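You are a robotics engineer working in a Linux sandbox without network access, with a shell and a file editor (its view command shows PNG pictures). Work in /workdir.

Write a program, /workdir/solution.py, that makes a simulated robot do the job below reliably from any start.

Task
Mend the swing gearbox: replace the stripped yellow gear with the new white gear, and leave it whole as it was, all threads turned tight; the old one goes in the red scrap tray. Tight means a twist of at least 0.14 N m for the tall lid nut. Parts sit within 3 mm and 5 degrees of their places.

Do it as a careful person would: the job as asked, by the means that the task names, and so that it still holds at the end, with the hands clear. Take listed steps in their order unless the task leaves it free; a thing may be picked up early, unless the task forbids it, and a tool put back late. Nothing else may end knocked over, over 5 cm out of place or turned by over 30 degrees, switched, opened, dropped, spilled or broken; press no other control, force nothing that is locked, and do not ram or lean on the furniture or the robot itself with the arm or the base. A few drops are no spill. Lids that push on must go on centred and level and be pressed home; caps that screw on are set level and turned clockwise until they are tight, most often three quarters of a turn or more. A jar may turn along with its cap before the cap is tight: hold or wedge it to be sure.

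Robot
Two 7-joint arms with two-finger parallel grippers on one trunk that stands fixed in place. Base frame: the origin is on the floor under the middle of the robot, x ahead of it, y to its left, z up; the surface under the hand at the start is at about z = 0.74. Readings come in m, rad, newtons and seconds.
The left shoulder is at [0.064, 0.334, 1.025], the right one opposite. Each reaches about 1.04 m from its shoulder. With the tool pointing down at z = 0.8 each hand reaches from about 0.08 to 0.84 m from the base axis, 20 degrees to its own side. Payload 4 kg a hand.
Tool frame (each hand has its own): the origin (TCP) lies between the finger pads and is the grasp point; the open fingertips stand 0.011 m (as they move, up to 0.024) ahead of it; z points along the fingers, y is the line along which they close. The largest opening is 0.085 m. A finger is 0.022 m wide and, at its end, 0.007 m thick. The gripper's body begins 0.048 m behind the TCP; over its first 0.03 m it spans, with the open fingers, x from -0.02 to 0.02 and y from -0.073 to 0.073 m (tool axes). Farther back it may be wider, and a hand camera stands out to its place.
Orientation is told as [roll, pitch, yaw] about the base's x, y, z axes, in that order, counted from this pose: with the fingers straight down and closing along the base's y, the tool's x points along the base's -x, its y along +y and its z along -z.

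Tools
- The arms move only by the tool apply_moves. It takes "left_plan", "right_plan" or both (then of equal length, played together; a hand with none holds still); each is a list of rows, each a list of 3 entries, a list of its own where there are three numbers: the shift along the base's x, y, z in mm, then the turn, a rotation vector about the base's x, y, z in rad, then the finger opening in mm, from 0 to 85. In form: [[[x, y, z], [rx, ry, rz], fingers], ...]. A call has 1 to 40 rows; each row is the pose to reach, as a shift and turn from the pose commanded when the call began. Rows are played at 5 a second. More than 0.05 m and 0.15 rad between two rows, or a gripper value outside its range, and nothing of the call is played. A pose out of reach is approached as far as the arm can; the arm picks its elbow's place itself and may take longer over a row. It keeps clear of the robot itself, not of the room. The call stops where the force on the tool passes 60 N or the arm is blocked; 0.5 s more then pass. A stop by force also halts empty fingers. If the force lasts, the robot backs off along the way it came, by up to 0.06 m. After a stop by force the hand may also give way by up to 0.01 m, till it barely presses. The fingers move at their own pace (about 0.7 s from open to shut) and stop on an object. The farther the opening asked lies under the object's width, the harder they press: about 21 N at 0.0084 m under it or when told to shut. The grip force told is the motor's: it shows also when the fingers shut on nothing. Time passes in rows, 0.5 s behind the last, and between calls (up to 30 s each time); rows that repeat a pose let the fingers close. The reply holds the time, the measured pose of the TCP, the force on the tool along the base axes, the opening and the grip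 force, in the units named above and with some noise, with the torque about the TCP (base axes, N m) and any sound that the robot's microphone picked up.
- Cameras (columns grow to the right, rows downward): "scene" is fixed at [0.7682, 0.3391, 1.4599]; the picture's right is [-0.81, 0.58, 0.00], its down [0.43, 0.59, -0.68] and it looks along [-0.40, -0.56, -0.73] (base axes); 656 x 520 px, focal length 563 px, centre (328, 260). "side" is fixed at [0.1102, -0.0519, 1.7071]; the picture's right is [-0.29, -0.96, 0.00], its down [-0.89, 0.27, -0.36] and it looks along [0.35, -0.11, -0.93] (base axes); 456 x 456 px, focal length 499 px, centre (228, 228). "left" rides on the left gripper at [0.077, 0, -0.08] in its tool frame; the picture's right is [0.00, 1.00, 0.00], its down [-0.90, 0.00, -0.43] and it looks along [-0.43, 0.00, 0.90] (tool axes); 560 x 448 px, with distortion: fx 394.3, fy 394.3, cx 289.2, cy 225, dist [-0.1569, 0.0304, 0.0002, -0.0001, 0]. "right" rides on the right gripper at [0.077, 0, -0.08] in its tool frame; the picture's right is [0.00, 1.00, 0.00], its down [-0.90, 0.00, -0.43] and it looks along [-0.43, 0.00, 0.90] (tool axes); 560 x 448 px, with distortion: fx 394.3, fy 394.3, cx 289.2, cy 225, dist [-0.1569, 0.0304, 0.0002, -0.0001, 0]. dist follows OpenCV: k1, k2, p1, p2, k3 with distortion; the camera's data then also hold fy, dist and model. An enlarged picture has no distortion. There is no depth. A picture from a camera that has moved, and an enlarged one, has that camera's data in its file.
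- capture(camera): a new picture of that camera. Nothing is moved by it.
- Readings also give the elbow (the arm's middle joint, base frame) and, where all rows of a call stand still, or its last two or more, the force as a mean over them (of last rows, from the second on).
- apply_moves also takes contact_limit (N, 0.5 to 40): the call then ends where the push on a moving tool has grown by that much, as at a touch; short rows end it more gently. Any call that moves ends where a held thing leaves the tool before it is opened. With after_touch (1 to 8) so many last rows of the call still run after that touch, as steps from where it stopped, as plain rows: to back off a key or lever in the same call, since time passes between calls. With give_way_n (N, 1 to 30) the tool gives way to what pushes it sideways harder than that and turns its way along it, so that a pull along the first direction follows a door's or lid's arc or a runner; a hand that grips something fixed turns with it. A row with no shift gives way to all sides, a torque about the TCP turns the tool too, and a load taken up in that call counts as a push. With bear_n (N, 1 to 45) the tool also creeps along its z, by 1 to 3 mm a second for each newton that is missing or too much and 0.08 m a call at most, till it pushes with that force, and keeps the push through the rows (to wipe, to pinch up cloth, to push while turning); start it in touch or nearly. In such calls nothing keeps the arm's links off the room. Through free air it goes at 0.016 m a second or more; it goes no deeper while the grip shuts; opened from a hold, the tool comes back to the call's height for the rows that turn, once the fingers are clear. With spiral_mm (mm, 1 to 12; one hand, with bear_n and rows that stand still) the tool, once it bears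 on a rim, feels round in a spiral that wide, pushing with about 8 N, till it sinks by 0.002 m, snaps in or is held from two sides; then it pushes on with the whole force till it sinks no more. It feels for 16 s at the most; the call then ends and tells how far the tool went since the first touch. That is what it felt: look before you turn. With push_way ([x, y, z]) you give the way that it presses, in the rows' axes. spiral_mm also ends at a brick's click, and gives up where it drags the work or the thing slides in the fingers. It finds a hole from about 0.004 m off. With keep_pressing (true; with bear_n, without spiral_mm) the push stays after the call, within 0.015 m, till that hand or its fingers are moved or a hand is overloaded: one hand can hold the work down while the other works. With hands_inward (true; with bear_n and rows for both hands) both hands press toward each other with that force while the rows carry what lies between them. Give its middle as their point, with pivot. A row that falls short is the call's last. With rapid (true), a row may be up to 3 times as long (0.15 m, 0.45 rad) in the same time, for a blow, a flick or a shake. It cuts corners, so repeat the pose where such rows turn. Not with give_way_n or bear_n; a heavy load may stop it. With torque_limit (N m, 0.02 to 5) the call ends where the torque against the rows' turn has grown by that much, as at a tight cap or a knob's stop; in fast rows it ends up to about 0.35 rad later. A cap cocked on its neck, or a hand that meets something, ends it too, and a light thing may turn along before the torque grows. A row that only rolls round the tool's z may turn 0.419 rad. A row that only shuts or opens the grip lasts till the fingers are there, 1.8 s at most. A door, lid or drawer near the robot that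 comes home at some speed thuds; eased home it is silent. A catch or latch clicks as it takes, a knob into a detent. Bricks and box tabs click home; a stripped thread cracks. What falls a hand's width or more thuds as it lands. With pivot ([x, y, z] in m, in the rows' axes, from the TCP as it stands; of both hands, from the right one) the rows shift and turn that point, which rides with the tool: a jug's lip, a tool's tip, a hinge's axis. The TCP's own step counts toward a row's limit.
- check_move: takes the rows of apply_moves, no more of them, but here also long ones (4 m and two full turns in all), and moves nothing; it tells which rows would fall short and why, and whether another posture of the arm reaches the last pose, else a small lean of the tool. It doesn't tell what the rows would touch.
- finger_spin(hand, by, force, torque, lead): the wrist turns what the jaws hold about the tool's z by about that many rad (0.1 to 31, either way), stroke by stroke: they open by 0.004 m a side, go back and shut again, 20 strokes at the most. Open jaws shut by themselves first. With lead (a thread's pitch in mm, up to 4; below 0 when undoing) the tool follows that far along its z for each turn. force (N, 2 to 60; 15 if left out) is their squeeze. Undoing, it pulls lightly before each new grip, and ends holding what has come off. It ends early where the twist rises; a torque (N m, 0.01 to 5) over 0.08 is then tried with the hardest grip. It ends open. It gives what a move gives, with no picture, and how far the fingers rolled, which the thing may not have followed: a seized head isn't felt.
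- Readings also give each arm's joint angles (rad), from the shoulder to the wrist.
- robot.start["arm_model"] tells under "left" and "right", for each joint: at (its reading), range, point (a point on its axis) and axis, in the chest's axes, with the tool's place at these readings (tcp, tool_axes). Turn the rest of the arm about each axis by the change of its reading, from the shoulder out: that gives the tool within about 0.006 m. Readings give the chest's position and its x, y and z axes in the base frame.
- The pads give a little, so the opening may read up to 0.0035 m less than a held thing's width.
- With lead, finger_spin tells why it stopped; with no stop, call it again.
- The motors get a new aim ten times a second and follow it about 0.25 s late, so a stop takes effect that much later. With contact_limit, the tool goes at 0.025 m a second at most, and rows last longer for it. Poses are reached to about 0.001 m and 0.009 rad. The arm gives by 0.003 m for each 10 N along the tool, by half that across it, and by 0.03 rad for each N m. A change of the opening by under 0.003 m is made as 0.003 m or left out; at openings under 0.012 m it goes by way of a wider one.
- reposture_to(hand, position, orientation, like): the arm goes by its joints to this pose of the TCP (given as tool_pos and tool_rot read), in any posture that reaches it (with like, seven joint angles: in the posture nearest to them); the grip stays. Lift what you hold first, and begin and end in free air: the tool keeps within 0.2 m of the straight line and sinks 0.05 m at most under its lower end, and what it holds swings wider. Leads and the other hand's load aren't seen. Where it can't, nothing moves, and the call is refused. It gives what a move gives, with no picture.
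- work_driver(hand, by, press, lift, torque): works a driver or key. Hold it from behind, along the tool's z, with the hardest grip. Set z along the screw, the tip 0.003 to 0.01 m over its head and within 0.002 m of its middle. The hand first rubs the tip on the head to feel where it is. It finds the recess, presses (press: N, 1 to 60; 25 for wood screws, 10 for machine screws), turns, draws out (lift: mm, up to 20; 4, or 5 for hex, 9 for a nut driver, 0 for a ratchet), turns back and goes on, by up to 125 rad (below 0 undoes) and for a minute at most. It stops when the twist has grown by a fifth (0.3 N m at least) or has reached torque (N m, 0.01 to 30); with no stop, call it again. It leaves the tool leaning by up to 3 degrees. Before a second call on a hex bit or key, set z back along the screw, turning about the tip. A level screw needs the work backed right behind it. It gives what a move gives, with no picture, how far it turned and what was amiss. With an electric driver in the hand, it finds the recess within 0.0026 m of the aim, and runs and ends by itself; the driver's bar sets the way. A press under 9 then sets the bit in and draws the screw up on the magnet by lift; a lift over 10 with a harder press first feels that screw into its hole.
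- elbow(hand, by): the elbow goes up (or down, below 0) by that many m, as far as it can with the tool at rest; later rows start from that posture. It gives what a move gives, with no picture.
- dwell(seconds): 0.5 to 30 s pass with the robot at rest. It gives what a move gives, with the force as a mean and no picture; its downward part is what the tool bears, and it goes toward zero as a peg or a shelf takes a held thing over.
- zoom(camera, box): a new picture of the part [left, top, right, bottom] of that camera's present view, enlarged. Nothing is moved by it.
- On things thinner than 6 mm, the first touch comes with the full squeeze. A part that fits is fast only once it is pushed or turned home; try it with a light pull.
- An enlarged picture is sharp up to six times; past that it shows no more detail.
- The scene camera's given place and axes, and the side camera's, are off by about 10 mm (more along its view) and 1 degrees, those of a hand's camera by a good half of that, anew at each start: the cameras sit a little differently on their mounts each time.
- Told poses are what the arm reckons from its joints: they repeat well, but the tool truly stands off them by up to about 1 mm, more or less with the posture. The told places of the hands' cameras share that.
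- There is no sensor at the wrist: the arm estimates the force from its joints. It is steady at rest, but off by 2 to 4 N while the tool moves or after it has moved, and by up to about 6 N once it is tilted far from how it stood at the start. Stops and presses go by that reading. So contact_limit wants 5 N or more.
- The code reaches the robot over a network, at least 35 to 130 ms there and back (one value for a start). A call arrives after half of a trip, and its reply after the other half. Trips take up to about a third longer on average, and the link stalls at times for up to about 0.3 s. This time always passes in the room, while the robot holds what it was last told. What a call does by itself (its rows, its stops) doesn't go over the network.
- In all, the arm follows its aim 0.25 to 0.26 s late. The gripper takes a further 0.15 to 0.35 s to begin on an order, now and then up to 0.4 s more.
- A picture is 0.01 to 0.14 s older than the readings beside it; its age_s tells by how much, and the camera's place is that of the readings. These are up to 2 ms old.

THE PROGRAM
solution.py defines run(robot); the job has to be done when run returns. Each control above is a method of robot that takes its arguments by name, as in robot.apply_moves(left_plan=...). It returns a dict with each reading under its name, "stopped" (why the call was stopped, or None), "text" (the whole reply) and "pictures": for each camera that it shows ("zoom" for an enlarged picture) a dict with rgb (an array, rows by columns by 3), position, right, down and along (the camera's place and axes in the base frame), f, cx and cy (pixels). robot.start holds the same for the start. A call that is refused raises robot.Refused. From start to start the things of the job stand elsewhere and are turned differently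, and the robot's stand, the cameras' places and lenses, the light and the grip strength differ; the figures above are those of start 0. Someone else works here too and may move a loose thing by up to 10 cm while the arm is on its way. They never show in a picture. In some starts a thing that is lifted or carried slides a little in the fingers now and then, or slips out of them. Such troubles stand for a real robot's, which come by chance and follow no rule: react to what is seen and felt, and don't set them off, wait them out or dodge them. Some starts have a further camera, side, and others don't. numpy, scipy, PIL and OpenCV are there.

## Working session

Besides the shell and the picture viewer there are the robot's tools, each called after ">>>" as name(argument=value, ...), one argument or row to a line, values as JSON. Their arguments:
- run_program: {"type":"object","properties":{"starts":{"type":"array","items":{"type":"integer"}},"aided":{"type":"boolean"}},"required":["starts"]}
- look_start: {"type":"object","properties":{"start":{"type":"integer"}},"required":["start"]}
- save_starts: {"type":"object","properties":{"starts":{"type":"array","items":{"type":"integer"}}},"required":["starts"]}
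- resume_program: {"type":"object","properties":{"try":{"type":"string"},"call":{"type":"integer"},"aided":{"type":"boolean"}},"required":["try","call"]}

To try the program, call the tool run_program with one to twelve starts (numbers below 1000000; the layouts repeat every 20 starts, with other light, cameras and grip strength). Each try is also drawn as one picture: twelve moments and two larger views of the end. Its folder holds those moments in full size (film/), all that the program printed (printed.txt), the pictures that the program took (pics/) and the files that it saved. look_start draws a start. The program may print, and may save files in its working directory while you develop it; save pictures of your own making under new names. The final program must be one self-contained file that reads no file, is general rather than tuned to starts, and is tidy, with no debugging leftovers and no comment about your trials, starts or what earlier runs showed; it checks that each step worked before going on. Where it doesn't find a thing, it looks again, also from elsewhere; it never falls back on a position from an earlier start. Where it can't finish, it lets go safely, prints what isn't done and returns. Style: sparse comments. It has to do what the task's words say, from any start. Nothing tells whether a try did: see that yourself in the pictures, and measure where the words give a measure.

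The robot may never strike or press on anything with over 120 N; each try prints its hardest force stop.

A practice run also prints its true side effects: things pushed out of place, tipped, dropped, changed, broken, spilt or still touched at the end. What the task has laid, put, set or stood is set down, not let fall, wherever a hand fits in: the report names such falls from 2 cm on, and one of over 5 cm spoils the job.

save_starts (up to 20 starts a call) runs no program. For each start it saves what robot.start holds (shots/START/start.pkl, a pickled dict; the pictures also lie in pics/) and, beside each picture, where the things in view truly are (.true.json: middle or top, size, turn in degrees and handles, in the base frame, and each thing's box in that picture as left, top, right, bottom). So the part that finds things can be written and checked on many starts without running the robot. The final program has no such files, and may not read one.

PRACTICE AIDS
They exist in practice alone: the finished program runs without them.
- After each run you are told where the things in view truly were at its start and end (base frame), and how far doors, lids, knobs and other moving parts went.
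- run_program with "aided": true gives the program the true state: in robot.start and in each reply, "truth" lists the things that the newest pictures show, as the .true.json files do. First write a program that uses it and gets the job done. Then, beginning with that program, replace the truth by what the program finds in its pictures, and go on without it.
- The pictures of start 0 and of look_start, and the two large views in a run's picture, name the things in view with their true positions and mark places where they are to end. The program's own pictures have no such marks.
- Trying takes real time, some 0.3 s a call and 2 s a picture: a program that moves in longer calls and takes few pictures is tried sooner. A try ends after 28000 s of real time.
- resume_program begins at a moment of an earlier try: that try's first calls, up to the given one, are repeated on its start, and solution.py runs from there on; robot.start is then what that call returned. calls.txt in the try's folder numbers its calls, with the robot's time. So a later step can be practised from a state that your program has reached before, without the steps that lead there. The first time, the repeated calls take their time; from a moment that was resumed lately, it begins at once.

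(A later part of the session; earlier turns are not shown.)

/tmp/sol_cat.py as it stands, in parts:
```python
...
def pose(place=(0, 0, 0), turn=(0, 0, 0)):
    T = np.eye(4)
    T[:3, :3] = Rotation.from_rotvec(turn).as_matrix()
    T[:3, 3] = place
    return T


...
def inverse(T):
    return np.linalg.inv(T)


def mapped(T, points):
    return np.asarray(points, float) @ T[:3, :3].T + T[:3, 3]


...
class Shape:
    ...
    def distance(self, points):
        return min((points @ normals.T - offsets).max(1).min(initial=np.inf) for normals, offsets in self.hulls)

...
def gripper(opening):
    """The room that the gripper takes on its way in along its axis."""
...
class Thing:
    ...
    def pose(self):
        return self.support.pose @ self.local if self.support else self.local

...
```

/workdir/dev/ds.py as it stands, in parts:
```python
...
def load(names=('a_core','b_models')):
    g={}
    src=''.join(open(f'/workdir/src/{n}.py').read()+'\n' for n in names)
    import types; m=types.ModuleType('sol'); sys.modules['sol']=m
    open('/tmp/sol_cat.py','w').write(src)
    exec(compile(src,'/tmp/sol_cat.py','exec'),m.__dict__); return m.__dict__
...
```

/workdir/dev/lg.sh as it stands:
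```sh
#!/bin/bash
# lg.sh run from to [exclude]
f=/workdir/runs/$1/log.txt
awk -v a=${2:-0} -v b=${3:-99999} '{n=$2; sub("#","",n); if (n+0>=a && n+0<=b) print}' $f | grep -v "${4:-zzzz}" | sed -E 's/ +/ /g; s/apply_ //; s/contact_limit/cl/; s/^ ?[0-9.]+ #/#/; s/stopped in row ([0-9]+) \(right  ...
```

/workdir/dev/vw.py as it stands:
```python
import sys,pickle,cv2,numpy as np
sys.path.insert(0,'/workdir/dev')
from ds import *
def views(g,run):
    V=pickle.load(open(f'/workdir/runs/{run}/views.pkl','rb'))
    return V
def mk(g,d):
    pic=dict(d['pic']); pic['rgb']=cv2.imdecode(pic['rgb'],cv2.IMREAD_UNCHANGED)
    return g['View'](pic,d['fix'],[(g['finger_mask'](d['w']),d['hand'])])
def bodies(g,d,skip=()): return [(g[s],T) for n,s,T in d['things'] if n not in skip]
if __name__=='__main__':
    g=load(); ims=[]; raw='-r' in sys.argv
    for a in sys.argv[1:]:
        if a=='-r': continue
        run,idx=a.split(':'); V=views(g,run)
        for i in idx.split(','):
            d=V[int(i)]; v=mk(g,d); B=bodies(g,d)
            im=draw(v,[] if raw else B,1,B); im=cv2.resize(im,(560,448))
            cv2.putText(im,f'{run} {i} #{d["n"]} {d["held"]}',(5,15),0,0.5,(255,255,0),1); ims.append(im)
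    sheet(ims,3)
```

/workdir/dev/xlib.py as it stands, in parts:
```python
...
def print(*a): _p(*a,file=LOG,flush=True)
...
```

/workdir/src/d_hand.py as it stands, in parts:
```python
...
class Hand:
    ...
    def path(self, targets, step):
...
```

View /workdir/start0/pics/000_scene.png

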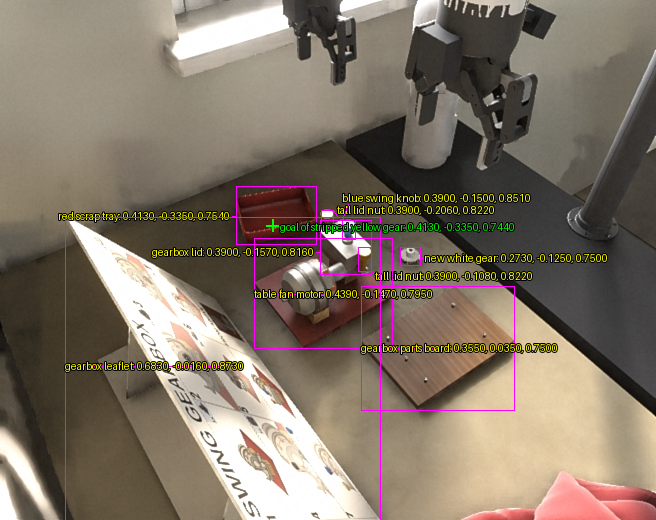

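```bash
cd /workdir; grep -h -A1 "CHECK\|in reach\|fall" runs/026_start1[123]/log.txt | cut -c1-700 | head -20; python3 - <<'E'
import pickle,numpy as np
s=pickle.load(open('shots/1/start.pkl','rb')) if __import__('os').path.exists('shots/1/start.pkl') else None
m=s['arm_model']['right']
for k,v in m.items(): 
    if isinstance(v,list) and isinstance(v[0],dict):
        for j in v: print(j)
    else: print(k,v)
E
grep -h RESTS runs/026_*/log.txt | awk '{$1="";$2="";$3=""; print}' | sort | cut -c1-90
```

```text
  57.9 #36      every row is in reach
  57.9 #36 CHECK {'stopped': None, 'text': 'every row is in reach', 'every row is in reach': '', 'truth': [{'name': 'new white gear', 'centre': [0.314, -0.069, 0.75], 'size': [0.031, 0.031, 0.02], 'yaw': -126.0, 'tilt': 0, 'foot_top_z': [0.74, 0.76]}, {'name': 'gearbox lid', 'centre': [0.39, -0.157, 0.816], 'size': [0.112, 0.046, 0.037], 'yaw': -90.0, 'tilt': 0, 'foot_top_z': [0.798, 0.835]}, {'name': 'tall lid nut', 'centre': [0.39, -0.108, 0.822], 'size': [0.02, 0.02, 0.04], 'yaw': -90.0, 'tilt': 0, 'foot_top_z': [0.802, 0.842]}, {'name': 'tall lid nut', 'centre': [0.39, -0.206, 0.822], 'size': [0.02, 0.02, 0.04], 'yaw': -90.0, 'tilt': 0, 'foot_top_z': [0.802, 0.842]}, {'name': 'blue swing
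  57.9 #37      every row is in reach
  57.9 #37 CHECK {'stopped': None, 'text': 'every row is in reach', 'every row is in reach': '', 'truth': [{'name': 'new white gear', 'centre': [0.314, -0.069, 0.75], 'size': [0.031, 0.031, 0.02], 'yaw': -126.0, 'tilt': 0, 'foot_top_z': [0.74, 0.76]}, {'name': 'gearbox lid', 'centre': [0.39, -0.157, 0.816], 'size': [0.112, 0.046, 0.037], 'yaw': -90.0, 'tilt': 0, 'foot_top_z': [0.798, 0.835]}, {'name': 'tall lid nut', 'centre': [0.39, -0.108, 0.822], 'size': [0.02, 0.02, 0.04], 'yaw': -90.0, 'tilt': 0, 'foot_top_z': [0.802, 0.842]}, {'name': 'tall lid nut', 'centre': [0.39, -0.206, 0.822], 'size': [0.02, 0.02, 0.04], 'yaw': -90.0, 'tilt': 0, 'foot_top_z': [0.802, 0.842]}, {'name': 'blue swing
  57.9 #37 take knob
--
  76.3 #43      every row is in reach
  76.3 #43 CHECK {'stopped': None, 'text': 'every row is in reach', 'every row is in reach': '', 'truth': [{'name': 'new white gear', 'centre': [0.297, -0.184, 0.75], 'size': [0.031, 0.031, 0.02], 'yaw': 138.0, 'tilt': 0, 'foot_top_z': [0.74, 0.76]}, {'name': 'gearbox lid', 'centre': [0.39, -0.157, 0.816], 'size': [0.112, 0.046, 0.037], 'yaw': -90.0, 'tilt': 0, 'foot_top_z': [0.798, 0.835]}, {'name': 'tall lid nut', 'centre': [0.39, -0.108, 0.822], 'size': [0.02, 0.02, 0.04], 'yaw': -90.0, 'tilt': 0, 'foot_top_z': [0.802, 0.842]}, {'name': 'tall lid nut', 'centre': [0.39, -0.206, 0.822], 'size': [0.02, 0.02, 0.04], 'yaw': -90.0, 'tilt': 0, 'foot_top_z': [0.802, 0.842]}, {'name': 'blue swing 
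  76.3 #44      every row is in reach
  76.3 #44 CHECK {'stopped': None, 'text': 'every row is in reach', 'every row is in reach': '', 'truth': [{'name': 'new white gear', 'centre': [0.297, -0.184, 0.75], 'size': [0.031, 0.031, 0.02], 'yaw': 138.0, 'tilt': 0, 'foot_top_z': [0.74, 0.76]}, {'name': 'gearbox lid', 'centre': [0.39, -0.157, 0.816], 'size': [0.112, 0.046, 0.037], 'yaw': -90.0, 'tilt': 0, 'foot_top_z': [0.798, 0.835]}, {'name': 'tall lid nut', 'centre': [0.39, -0.108, 0.822], 'size': [0.02, 0.02, 0.04], 'yaw': -90.0, 'tilt': 0, 'foot_top_z': [0.802, 0.842]}, {'name': 'tall lid nut', 'centre': [0.39, -0.206, 0.822], 'size': [0.02, 0.02, 0.04], 'yaw': -90.0, 'tilt': 0, 'foot_top_z': [0.802, 0.842]}, {'name': 'blue swing 
  76.3 #44 take knob
--
  52.9 #36      every row is in reach
  52.9 #36 CHECK {'stopped': None, 'text': 'every row is in reach', 'every row is in reach': '', 'truth': [{'name': 'new white gear', 'centre': [0.35, 0.063, 0.762], 'size': [0.031, 0.031, 0.02], 'yaw': 58.0, 'tilt': 0, 'foot_top_z': [0.752, 0.772]}, {'name': 'gearbox lid', 'centre': [0.39, -0.157, 0.816], 'size': [0.112, 0.046, 0.037], 'yaw': -90.0, 'tilt': 0, 'foot_top_z': [0.798, 0.835]}, {'name': 'tall lid nut', 'centre': [0.39, -0.108, 0.822], 'size': [0.02, 0.02, 0.04], 'yaw': -90.0, 'tilt': 0, 'foot_top_z': [0.802, 0.842]}, {'name': 'tall lid nut', 'centre': [0.39, -0.206, 0.822], 'size': [0.02, 0.02, 0.04], 'yaw': -90.0, 'tilt': 0, 'foot_top_z': [0.802, 0.842]}, {'name': 'blue swing 
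  52.9 #37      every row is in reach
  52.9 #37 CHECK {'stopped': None, 'text': 'every row is in reach', 'every row is in reach': '', 'truth': [{'name': 'new white gear', 'centre': [0.35, 0.063, 0.762], 'size': [0.031, 0.031, 0.02], 'yaw': 58.0, 'tilt': 0, 'foot_top_z': [0.752, 0.772]}, {'name': 'gearbox lid', 'centre': [0.39, -0.157, 0.816], 'size': [0.112, 0.046, 0.037], 'yaw': -90.0, 'tilt': 0, 'foot_top_z': [0.798, 0.835]}, {'name': 'tall lid nut', 'centre': [0.39, -0.108, 0.822], 'size': [0.02, 0.02, 0.04], 'yaw': -90.0, 'tilt': 0, 'foot_top_z': [0.802, 0.842]}, {'name': 'tall lid nut', 'centre': [0.39, -0.206, 0.822], 'size': [0.02, 0.02, 0.04], 'yaw': -90.0, 'tilt': 0, 'foot_top_z': [0.802, 0.842]}, {'name': 'blue swing 
  52.9 #37 take knob
at [-1.7558, -0.52168, -1.04301, 1.97693, -0.44803, 1.45944, -2.31116]
range [[-3.05433, 3.05433], [-2.19911, 2.19911], [-3.05433, 3.05433], [0.03491, 2.53073], [-3.05433, 3.05433], [-2.04204, 2.04204], [-3.05433, 3.05433]]
point [[0.06, -0.33, -0.1284], [0.0547, -0.329, 0.0], [0.0677, -0.2248, 0.1824], [0.0911, -0.1176, 0.3621], [0.2348, -0.2665, 0.336], [0.3059, -0.3441, 0.3241], [0.3059, -0.3439, 0.1566]]
axis [[0.0, 0.0, 1.0], [0.9829, -0.184, 0.0], [-0.0917, -0.4898, -0.867], [0.6329, 0.6435, -0.4305], [-0.67, 0.7339, 0.112], [0.7385, 0.6743, -0.0001], [0.0007, -0.0006, 1.0]]
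slides [False, False, False, False, False, False, False]
tcp [0.3058, -0.3438, 0.0146]
tool_axes [[-1.0, 0.0004, 0.0007], [0.0004, 1.0, 0.0006], [-0.0007, 0.0006, -1.0]]
   blue swing knob [ 260. -166. 750.] 151.0 90
   blue swing knob [ 335. -153. 752.] 17.0 180
   blue swing knob [271. 72. 764.] 151.0 180
   blue swing knob [288. 91. 762.] 171.0 90
   blue swing knob [289. 279. 750.] 135.0 90
   blue swing knob [293. -87. 750.] 170.0 90
   blue swing knob [302. -51. 764.] -173.0 0
   blue swing knob [316. 88. 750.] 33.0 90
   blue swing knob [322. 6. 764.] -154.0 0
   blue swing knob [351. -3. 764.] -154.0 0
   blue swing knob [368. -75. 760.] -110.0 0
   blue swing knob [431. 237. 752.] 104.0 180
   clutch spring [ 311. -118. 746.] 41.0 180
   clutch spring [ 439. -154. 754.] -40.0 90
   clutch spring [278. 63. 758.] -139.0 0
   clutch spring [292. 66. 758.] -37.0 0
   clutch spring [293. 1. 758.] -113.0 0
   clutch spring [294. -61. 746.] -20.0 0
   clutch spring [301. 51. 758.] 179.0 0
   clutch spring [316. -39. 746.] 101.0 90
   clutch spring [339. 30. 758.] 19.0 90
   clutch spring [357. -44. 746.] -141.0 0
   gearbox lid [ 377. -236. 827.] -64.0 38
   gearbox lid [ 401. -132. 830.] -100.0 48
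   gearbox lid [275. -16. 758.] 171.0 168
   gearbox lid [287. -40. 758.] -170.0 180
   gearbox lid [356. 6. 770.] -92.0 0
   gearbox lid [359. -44. 769.] -107.0 3
   gearbox lid [363. -27. 770.] -86.0 0
   gearbox lid [364. 47. 770.] -102.0 0
   gearbox lid [379. -87. 790.] -100.0 43
   gearbox lid [402. 50. 770.] -78.0 0
   gearbox lid [419. -35. 771.] -83.0 9
   gearbox lid [478. 39. 770.] -69.0 0
   new white gear [ 233. -109. 750.] -105.0 0
   new white gear [ 259. -259. 750.] -43.0 0
   new white gear [ 320. -111. 750.] -84.0 0
   new white gear [ 322. -169. 750.] -168.0 0
   new white gear [282. 37. 762.] -115.0 0
   new white gear [306. -81. 750.] -77.0 0
   new white gear [332. 106. 758.] 44.0 41
   new white gear [342. 68. 762.] -111.0 0
   new white gear [347. 11. 757.] 45.0 38
   new white gear [351. 14. 762.] 179.0 0
   new white gear [380. 29. 762.] 152.0 0
   new white gear [410. 54. 762.] -56.0 0
   stripped yellow gear [ 296. -313. 754.] -54.0 0
   stripped yellow gear [ 377. -347. 754.] -58.0 0
   stripped yellow gear [ 388. -324. 754.] -55.0 0
   stripped yellow gear [ 390. -254. 802.] -89.0 0
   stripped yellow gear [ 396. -294. 754.] -60.0 0
   stripped yellow gear [ 409. -321. 754.] -52.0 0
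   stripped yellow gear [ 430. -394. 754.] -64.0 0
   stripped yellow gear [ 434. -327. 755.] 44.0 126
   stripped yellow gear [ 452. -290. 750.] -65.0 0
   stripped yellow gear [ 479. -355. 754.] -61.0 0
   stripped yellow gear [ 529. -412. 750.] -160.0 0
   tall lid nut [ 229. -288. 748.] 125.0 81
   tall lid nut [ 371. -109. 756.] 80.0 81
   tall lid nut [292. -57. 748.] 110.0 81
   tall lid nut [343. -26. 748.] -162.0 81
   tall lid nut [371. -51. 749.] 160.0 83
   tall lid nut [374. -14. 772.] -70.0 0
   tall lid nut [384. 11. 773.] -61.0 14
   tall lid nut [397. -58. 760.] 121.0 0
   tall lid nut [405. -23. 760.] 105.0 0
   tall lid nut [405. -97. 756.] 21.0 81
   tall lid nut [410. 23. 772.] 16.0 0
   tall lid nut [412. -52. 760.] -15.0 0
   tall lid nut [417. -31. 772.] -46.0 0
   tall lid nut [417. 77. 772.] -57.0 0
   tall lid nut [421. -50. 760.] 116.0 0
   tall lid nut [422. 54. 772.] -43.0 0
   tall lid nut [426. -29. 761.] 108.0 9
   tall lid nut [426. -45. 749.] 36.0 84
   tall lid nut [432. -83. 768.] 107.0 0
   tall lid nut [447. 100. 772.] -5.0 0
   tall lid nut [466. -9. 773.] 16.0 13
   tall lid nut [489. -14. 760.] 19.0 0
   tall lid nut [506. 83. 772.] 8.0 0
   tall lid nut [527. -90. 748.] -48.0 81
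```

```bash
cd /workdir; for r in 027_start49 027_start50 027_start55 027_start48; do echo == $r; grep -n -B3 -A1 "left the tool" runs/$r/log.txt | cut -c1-260; done; cat runs/027_start49/printed.txt | tail -5
```

```text
== 027_start49
293- 365.0 #147      apply_ 30  [373.8 -14.1 929.9] [-0.002, 0.003, 1.747] F [-1.6  1.   2.7] Tz -0.09 w20.1 g22 ey-0.16 sw16 q7 -1.94
294- 366.5 #148         TRUE tall lid nut (0.422, 0.055, 0.772) -48.0 0
295- 366.5 #148         TRUE tall lid nut (0.375, -0.014, 0.772) -3.0 0
296: 366.5 #148      apply_ 22 {'contact_limit': 10} [373.7 -13.7 903.1] [-0.002, 0.004, 1.749] F [-0.9  1.6  2.5] Tz -0.06 w10.5 g0 ey-0.15 sw19 q7 -1.92 heard: thud stopped in row 6 (right hand): the held thing left the tool; the commanded pose is now the me
297- 366.5 #148 seek lid nut
--
426- 446.8 #205   -> take spring None [ 391.11 -150.23  865.15] r[0.001, -0.003, -0.004]
427- 446.8 #205 put spring
428- 448.7 #206         TRUE clutch spring (0.381, -0.107, 0.754) -143.0 90
429: 448.7 #206      apply_ 8  [317.7 -10.7 900.9] [0.003, 0.0, 2.102] F [-1.8  1.4  0.1] Tz -0.13 w4.7 g0 ey-0.14 sw52 q7 -1.58 heard: thud stopped in row 6 (right hand): the held thing left the tool; the commanded pose is now the measured one
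430- 448.7 #206 seek spring
== 027_start50
572- 553.3 #245   -> take spring None [290.01 -29.24 774.32] r[-0.0, -0.0, -1.076]
573- 553.3 #245 put spring
574- 556.0 #246         TRUE clutch spring (0.365, -0.156, 0.754) -107.0 0
575: 556.0 #246      apply_ 11  [ 384.4 -190.4  901. ] [-0.004, -0.005, 2.677] F [-0.6  2.9  1. ] Tz -0.11 w4.8 g0 ey-0.26 sw22 q7 -0.72 heard: thud stopped in row 11 (right hand): the held thing left the tool; the commanded pose is now the measured one
576- 556.0 #246 seek spring
== 027_start55
209- 235.8 #106   -> take lid nut None [ 390.35 -108.91  836.77] r[-0.0, -0.0, 0.005]
210- 235.8 #106 put lid nut
211- 242.9 #107         TRUE tall lid nut (0.407, 0.042, 0.774) 4.0 147
212: 242.9 #107      apply_ 32  [447.8 110.8 929.9] [-0.004, 0.007, 1.407] F [ 0.7 -2.4 -0.2] Tz 0.1 w10.4 g0 ey-0.04 sw44 q7 -2.23 heard: thud stopped in row 32 (right hand): the held thing left the tool; the commanded pose is now the measured one
213- 242.9 #107 seek lid nut
== 027_start48
Not done: the spring was not found.
t=565 elbow -0.40 calls 316
```

```bash
cd /workdir; W=230 dev/lg.sh 027_start41 36 75 "fit\|look" | head -70; grep -h "STOP\|stopped" runs/027_start4[67]/log.txt | grep -c TOUCH
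```

```text
#36 7 [460.8 8.4 1076.4] [0.003, 0.345, 1.571] F [0.1 -1.5 -0.8] Tz 0.05 w85.3 g0 sw-9
#38 find_part 0.69 [490.77 7.33 748.39] r[0.512, -0.351, 0.161] 0.8s
#39 7 [399.9 -129.9 1030. ] [0.002, -0.002, 1.569] F [0.4 -0.8 0.3] Tz 0.05 w85.3 g0 sw-21
#40 repost 0 [400.1 -129.6 1029.8] [0.002, 0.0, 1.569] F [0.3 -0.9 0.2] Tz 0.04 w85.3 g0 sw-20
#41 9 [488.2 26.8 912.9] [-0.002, 0.379, 1.573] F [0.4 -1.7 0.2] Tz -0.18 w85.3 g0 sw7
#44 7 [488.4 -52. 906.4] [-0.002, -0.126, 1.569] F [-0.1 0. -1. ] Tz 0.02 w85.3 g0 sw-11
#46 find_part 0.55 [490.77 6.89 749.17] r[0.513, -0.348, 0.16] 1.6s
#46 -> seek new gear None [490.77 6.89 749.17] r[0.513, -0.348, 0.16]
#46 take new gear
#47 8 [399.7 -130.3 1030.1] [0.0, -0.003, 1.572] F [0. -1.6 -1.6] Tz -0.03 w31.6 g0 sw-26
#48 repost 0 [400. -130.3 1029.9] [0.0, -0.003, 1.572] F [0. -0.1 -1.8] Tz 0.01 w31.6 g0 sw-20
#49 18 [477.1 -23.7 898.4] [-0.484, 0.403, -2.941] F [1.2 -1.6 1.1] Tz 0.17 w31.6 g0 sw-91
#50 22 {'cl': 10} [476.7 -21.3 805.2] [-0.477, 0.403, -2.935] F [-0.3 -1.3 0.6] Tz 0.01 w31.6 g0 sw-106 STOP22 TOUCH
#51 3 [476.6 -21.6 829.8] [-0.48, 0.403, -2.937] F [0.1 0.1 -0.8] Tz -0.06 w31.6 g0 sw-103
#53 -> track table True [0. 0. 739.89] r[0.0, 0.0, 0.0]
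#53 -> sight new gear True local [490.76 6.16 8.44] r[0.512, -0.349, 0.167]
#54 8 {'cl': 10} [477.5 -21.4 803.9] [-0.47, 0.406, -2.932] F [-2.2 -0.5 3.4] Tz -0.19 w31.6 g0 sw-103 STOP8 TOUCH
#55 3 [477.3 -21.1 829.2] [-0.474, 0.407, -2.934] F [-0.7 0.2 0.3] Tz -0.03 w31.6 g0 sw-101
#57 -> track table True [0. 0. 739.89] r[0.0, 0.0, 0.0]
#57 -> sight new gear True local [490.47 6.05 7.95] r[0.512, -0.347, 0.167]
#58 8 {'cl': 10} [477.6 -21.5 803.3] [-0.461, 0.411, -2.927] F [0. -0.5 0.9] Tz 0.04 w31.6 g0 sw-100 STOP8 TOUCH
#59 3 [477. -21.7 828.8] [-0.466, 0.41, -2.929] F [0.4 -0.2 -0.3] Tz -0.03 w31.6 g0 sw-98
#61 -> track table True [0. 0. 739.89] r[0.0, 0.0, 0.0]
#61 -> sight new gear True local [490.5 6.3 7.87] r[0.511, -0.347, 0.166]
#62 8 {'cl': 10} [477.4 -21.8 804.3] [-0.469, 0.408, -2.929] F [-0.3 0.1 2. ] Tz 0.16 w31.6 g0 sw-104 STOP7 TOUCH
#63 3 [476.4 -22.7 829. ] [-0.475, 0.407, -2.93] F [-0.5 -0.7 0.6] Tz 0.09 w31.6 g0 sw-101
#65 -> track table True [0. 0. 739.89] r[0.0, 0.0, 0.0]
#65 -> sight new gear True local [490.53 6.44 7.77] r[0.512, -0.346, 0.166]
#66 8 {'cl': 10} [477.2 -21.6 803.1] [-0.459, 0.405, -2.922] F [0.1 0.1 0.2] Tz 0.1 w31.6 g0 sw-99 STOP8 TOUCH
#67 3 [477.3 -21.8 828.7] [-0.462, 0.407, -2.923] F [-0.6 0.2 0.4] Tz -0.24 w31.6 g0 sw-98
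#69 -> track table True [0. 0. 739.89] r[0.0, 0.0, 0.0]
#69 -> sight new gear True local [490.36 6.32 7.42] r[0.511, -0.346, 0.166]
13
```

```bash
cd /workdir; W=190 dev/lg.sh 027_start46 150 400 "fit\|look\|TRUE" | grep -A7 "^#[0-9]* lower" | grep -v "^--" | cut -c1-190 | head -70
```

```text
#152 lower lid nut
#153 3 [381.5 8.3 821.8] [0.004, 0.007, 1.7] F [-0.7 -0.4 1.1] Tz 0.17 w20.0 g32 sw-46
#154 10 {'cl': 6} [381.6 8.7 805.7] [0.004, 0.007, 1.7] F [-1.1 -1.3 3.7] Tz 0.09 w20.0 g32 sw-46
#154 -> lower lid nut True [381.24 9.11 752.26] r[0.003, -0.0, 2.081]
#155 2 [381.6 8.4 803.7] [0.004, 0.007, 1.7] F [-1. -0.6 0.5] Tz 0.05 w31.6 g0 sw-46
#156 5 [381.4 8.1 830.3] [0.004, 0.007, 1.7] F [-0.2 -0.5 0.2] Tz -0.11 w31.6 g0 sw-45
#158 -> track board True [333.71 66.24 740.06] r[-0.0, -0.0, -0.278]
#158 -> sight lid nut True local [61.68 -41.87 11.91] r[0.002, 0.0, 2.36]
#174 lower lid
#175 3 [331.9 59.3 794.4] [0.007, -0.012, 1.295] F [-1.3 -1. -0.9] Tz -0.11 w46.0 g39 sw-7
#176 6 {'cl': 6} [332.1 60. 786.7] [0.005, -0.007, 1.295] F [-1.4 -0.5 3.2] Tz -0.11 w46.0 g38 sw-7
#176 -> lower lid True [333.75 66.56 752.4 ] r[-0.003, 0.003, -0.281]
#177 2 [331.9 60.3 784.8] [0.005, -0.007, 1.295] F [-1.1 -0.3 0.7] Tz -0.03 w58.4 g0 sw-7
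#178 7 [331.9 59.9 827. ] [0.005, -0.007, 1.295] F [-0.9 -0.9 0. ] Tz -0.11 w58.4 g0 sw-5
#180 -> track board True [333.53 66.25 740.15] r[0.0, -0.0, -0.279]
#180 -> sight lid True local [0.04 0.37 12.1 ] r[0.001, -0.0, -0.002]
#194 lower spring
#195 3 [264.3 50.1 793.2] [-0.005, 0.004, 1.684] F [-0.5 -0.9 -0.1] Tz -0.07 w12.8 g32 sw10
#196 10 {'cl': 6} [264.1 51.6 788.4] [-0.003, 0.002, 1.684] F [-2.8 -0.5 5.9] Tz -0.14 w3.2 g1 sw11 STOP7 TOUCH
#196 seek spring
#197 8 [264.4 31.4 965. ] [-0.002, 0.202, 1.569] F [-1.5 -0.3 -0.6] Tz -0.12 w60.0 g0 sw12
#199 6 [280. 56. 1075.6] [0.002, 0.345, 1.573] F [-0.2 0.4 -0.2] Tz -0.24 w60.0 g0 sw6
#201 find_part 0.65 [265.29 52.43 739.91] r[0.0, -0.0, 0.001] 0.1s
#202 8 [309.1 68.1 897.8] [0.279, 0.335, 1.571] F [-0.2 -0.1 -0.5] Tz 0.08 w60.0 g0 sw7
#222 lower spring
#223 3 [265.1 50.5 795.2] [-0.003, -0.005, 1.686] F [-1.7 0.7 0.3] Tz -0.07 w13.6 g35 sw2
#224 10 {'cl': 6} [264.8 50.1 777.7] [-0.001, -0.005, 1.686] F [-0.8 0.5 0.5] Tz -0.09 w13.2 g34 sw1
#224 -> lower spring True [264.68 50.13 751.23] r[0.002, -0.001, 0.113]
#225 2 [264.9 50.2 777.7] [-0.001, -0.005, 1.686] F [-0.8 0.6 0.5] Tz -0.07 w25.2 g0 sw1
#226 5 [265. 50. 804.5] [-0.003, -0.005, 1.686] F [-0.9 0. -0.2] Tz -0.23 w25.2 g0 sw3
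#228 -> track board True [334.04 66.33 740.17] r[0.0, -0.0, -0.281]
#228 -> sight spring True local [-62.38 -34.31 11.8 ] r[-0.0, -0.0, 0.393]
#242 lower old gear
#243 3 [302. -319.1 786.3] [0.0, 0.0, -3.129] F [-1.2 -0.7 0.6] Tz 0.0 w14.8 g31 sw28
#244 6 {'cl': 6} [303. -319.1 778.4] [0.0, 0.0, -3.129] F [-1. -0.4 5.6] Tz 0.06 w14.8 g31 sw25
#244 -> lower old gear True [303.01 -319.24 743.91] r[-0.003, 0.004, 0.169]
#245 2 [302.9 -319.1 778.4] [0.0, 0.0, -3.129] F [-1. -0.4 0.8] Tz 0.05 w19.6 g0 sw25
#246 5 [302.7 -319.4 801.8] [0.0, 0.0, -3.129] F [0.1 0.2 -0.5] Tz -0.03 w19.6 g0 sw32
#248 -> track tray True [302.93 -338.86 740.17] r[-0.0, -0.0, 0.162]
#248 -> sight old gear True local [3.28 19.63 3.86] r[-0.0, 0.001, 0.001]
#262 lower new gear
#263 3 [390.8 -149. 892.5] [0.002, 0.012, -3.114] F [0.1 -0.3 -0.9] Tz -0.25 w14.0 g34 sw34
#264 36 {'cl': 6} [390.1 -148.9 825.5] [0.002, 0.012, -3.114] F [-0.5 -0.8 3.2] Tz -0.05 w14.0 g34 sw35
#264 -> lower new gear True [390.07 -148.97 792.13] r[-0.002, 0.001, 1.668]
#265 2 [390.1 -147.8 824.6] [0.0, 0.012, -3.114] F [-0.6 2.1 2.5] Tz -0.14 w18.8 g0 sw35
#266 9 [390.1 -149.1 888.8] [0.002, 0.012, -3.114] F [-1.2 0. 0.1] Tz -0.02 w19.2 g0 sw33
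#268 -> track gearbox True [389.94 -149.22 740.01] r[0.001, -0.0, -0.001]
#268 -> sight new gear True local [0.03 -0.23 52.24] r[0.001, -0.0, 1.698]
#280 lower spring
#281 4 [390.1 -149.7 883.1] [-0.004, -0.002, 2.746] F [-0.4 -1.3 0.3] Tz -0.13 w12.8 g35 sw28
#282 26 {'cl': 6} [390.7 -149.5 836.9] [-0.004, 0.0, 2.746] F [-0.7 0.1 1.9] Tz -0.11 w12.8 g35 sw29
#282 -> lower spring True [390.61 -149.59 811.72] r[-0.0, -0.003, 1.179]
#283 2 [390.4 -149.6 835.3] [-0.004, -0.002, 2.746] F [-0.5 0.1 0. ] Tz -0.13 w25.2 g0 sw29
#284 8 [390.1 -149.9 888.6] [-0.004, 0.0, 2.746] F [0.1 0.6 -1.8] Tz -0.16 w25.2 g0 sw27
#286 -> track gearbox True [390.27 -148.92 739.95] r[0.001, -0.0, -0.002]
#286 -> sight spring True local [0.47 -0.27 71.91] r[-0.0, -0.0, 1.18]
#298 lower lid
#299 3 [390.8 -156.7 892.9] [-0.005, -0.009, 1.576] F [0.7 -0.7 -1.1] Tz -0.06 w46.0 g36 sw10
#300 33 {'cl': 6} [390.8 -156.3 832.2] [-0.005, -0.003, 1.576] F [-1.9 -0.2 3.1] Tz -0.09 w46.0 g36 sw14
#300 -> lower lid True [390.98 -148.94 798.1 ] r[-0.005, -0.003, 0.003]
#301 2 [390.7 -156.5 832.2] [-0.004, -0.003, 1.576] F [-1.4 -0.9 0. ] Tz -0.08 w58.4 g0 sw15
#302 8 [390.1 -156.6 888.7] [-0.004, -0.003, 1.576] F [-1.1 -1.2 -0.6] Tz -0.08 w58.4 g0 sw11
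#304 -> track gearbox True [390.28 -149.13 739.83] r[0.001, -0.0, -0.002]
#304 -> sight lid True local [0.29 -0.39 58.15] r[-0.0, 0.0, 0.005]
#316 lower lid nut
#317 3 [391.3 -107.8 875.5] [-0.007, -0.009, 3.133] F [-0.5 0. -0.4] Tz -0.24 w20.0 g36 sw34
#318 10 {'cl': 6} [390.5 -107.5 859.2] [-0.007, -0.01, 3.133] F [-2.3 -0.8 0.8] Tz -0.09 w20.0 g36 sw35 STOP10 TOUCH
#318 -> lower lid nut True [389.32 -107.35 804.47] r[-0.003, -0.003, -2.755]
#318 screw lid nut
#319 15 [390.1 -107.6 858.9] [-0.007, -0.012, 1.031] F [-0.2 2.1 -1.9] Tz -0.13 w20.0 g36 sw24
```

```bash
cd /workdir; cat > /tmp/a.py <<'E'
import sys; sys.path.insert(0,'/workdir/dev')
from vw import *
g=load(('a_core','b_models')); globals().update({k:v for k,v in g.items() if not k.startswith('__')})
V=views(g,'027_start41'); d=V[-1]
T=pose((477.4,-21.8,804.3),Rotation.from_euler('xyz',[-0.469,0.408,-2.929]).as_rotvec())
G=gripper(31.6); pts=mapped(T,G.points)
print(T)
for n,s,P in d['things']:
    sh=g[s]; q=mapped(inverse(P),pts)
    best=min(((q@nn.T-o).max(1).min(),i,(q@nn.T-o).max(1).argmin()) for i,(nn,o) in enumerate(sh.hulls))
    print(n,P[:3,3],'%.1f'%best[0],best[1],G.points[best[2]],q[best[2]],'%.1f'%G.distance(mapped(inverse(T)@P,sh.points)))
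print([ (i,d['n']) for i,d in enumerate(V)])
E
python3 /tmp/a.py; ls runs/027_start41 runs/027_start41/film; tail -12 runs/027_start41/printed.txt
```

```text
[[ -0.897   0.364  -0.251 477.4  ]
 [ -0.194  -0.834  -0.516 -21.8  ]
 [ -0.397  -0.415   0.819 804.3  ]
 [  0.      0.      0.      1.   ]]
gearbox [ 389.249 -151.442  739.89 ] -21.1 1 [20.    57.8   70.208] [73.8   40.877 90.026] 30.0
board [444.196 105.648 739.749] 30.5 0 [-11.    19.55 -22.34] [105.667 -94.17   42.515] 41.1
tray [ 459.743 -374.627  739.877] 136.2 2 [-57.5  48.  118. ] [194.266 186.234 163.939] 190.0
new gear [490.527   6.442 747.657] 21.5 1 [  8.25 -23.3  -22.34] [-7.49  27.801 41.497] 21.8
knob [ 389.245 -151.322  838.89 ] 25.0 1 [ 58.   24.  127.5] [13.025 32.318 36.875] 19.8
lid nut [ 389.07  -109.368  801.839] 11.5 1 [58.  24.  97.5] [20.608  5.811 49.33 ] 14.7
lid nut [ 389.483 -207.367  801.958] 69.6 2 [ 29.698  29.698 160.529] [ 32.146  71.863 109.764] 71.3
lid [ 389.247 -151.372  797.89 ] 20.6 0 [58.  24.  92.5] [21.871 50.393 49.239] 21.6
spring [ 389.246 -151.355  811.89 ] 38.3 0 [ 58.   24.  112.5] [16.817 40.065 51.603] 38.1
old gear [ 389.247 -151.379  791.89 ] 43.1 0 [58.  24.  87.5] [23.135 52.976 51.148] 42.0
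[(0, 4), (1, 8), (2, 12), (3, 16), (4, 18), (5, 20), (6, 22), (7, 24), (8, 26), (9, 28), (10, 30), (11, 33), (12, 37), (13, 38), (14, 42), (15, 43), (16, 45), (17, 46), (18, 52), (19, 53), (20, 56), (21, 57), (22, 60), (23, 61), (24, 64), (25, 65), (26, 68), (27, 69)]
runs/027_start41:
calls.txt
film
film.png
log.txt
pics
printed.txt
solution.py
views.pkl

runs/027_start41/film:
00_0s.png
01_7s.png
02_23s.png
03_31s.png
04_45s.png
05_52s.png
06_64s.png
07_69s.png
08_84s.png
09_89s.png
10_100s.png
11_100s.png
Not done: the new gear could not be taken.
t=100 elbow -0.37 calls 69
```

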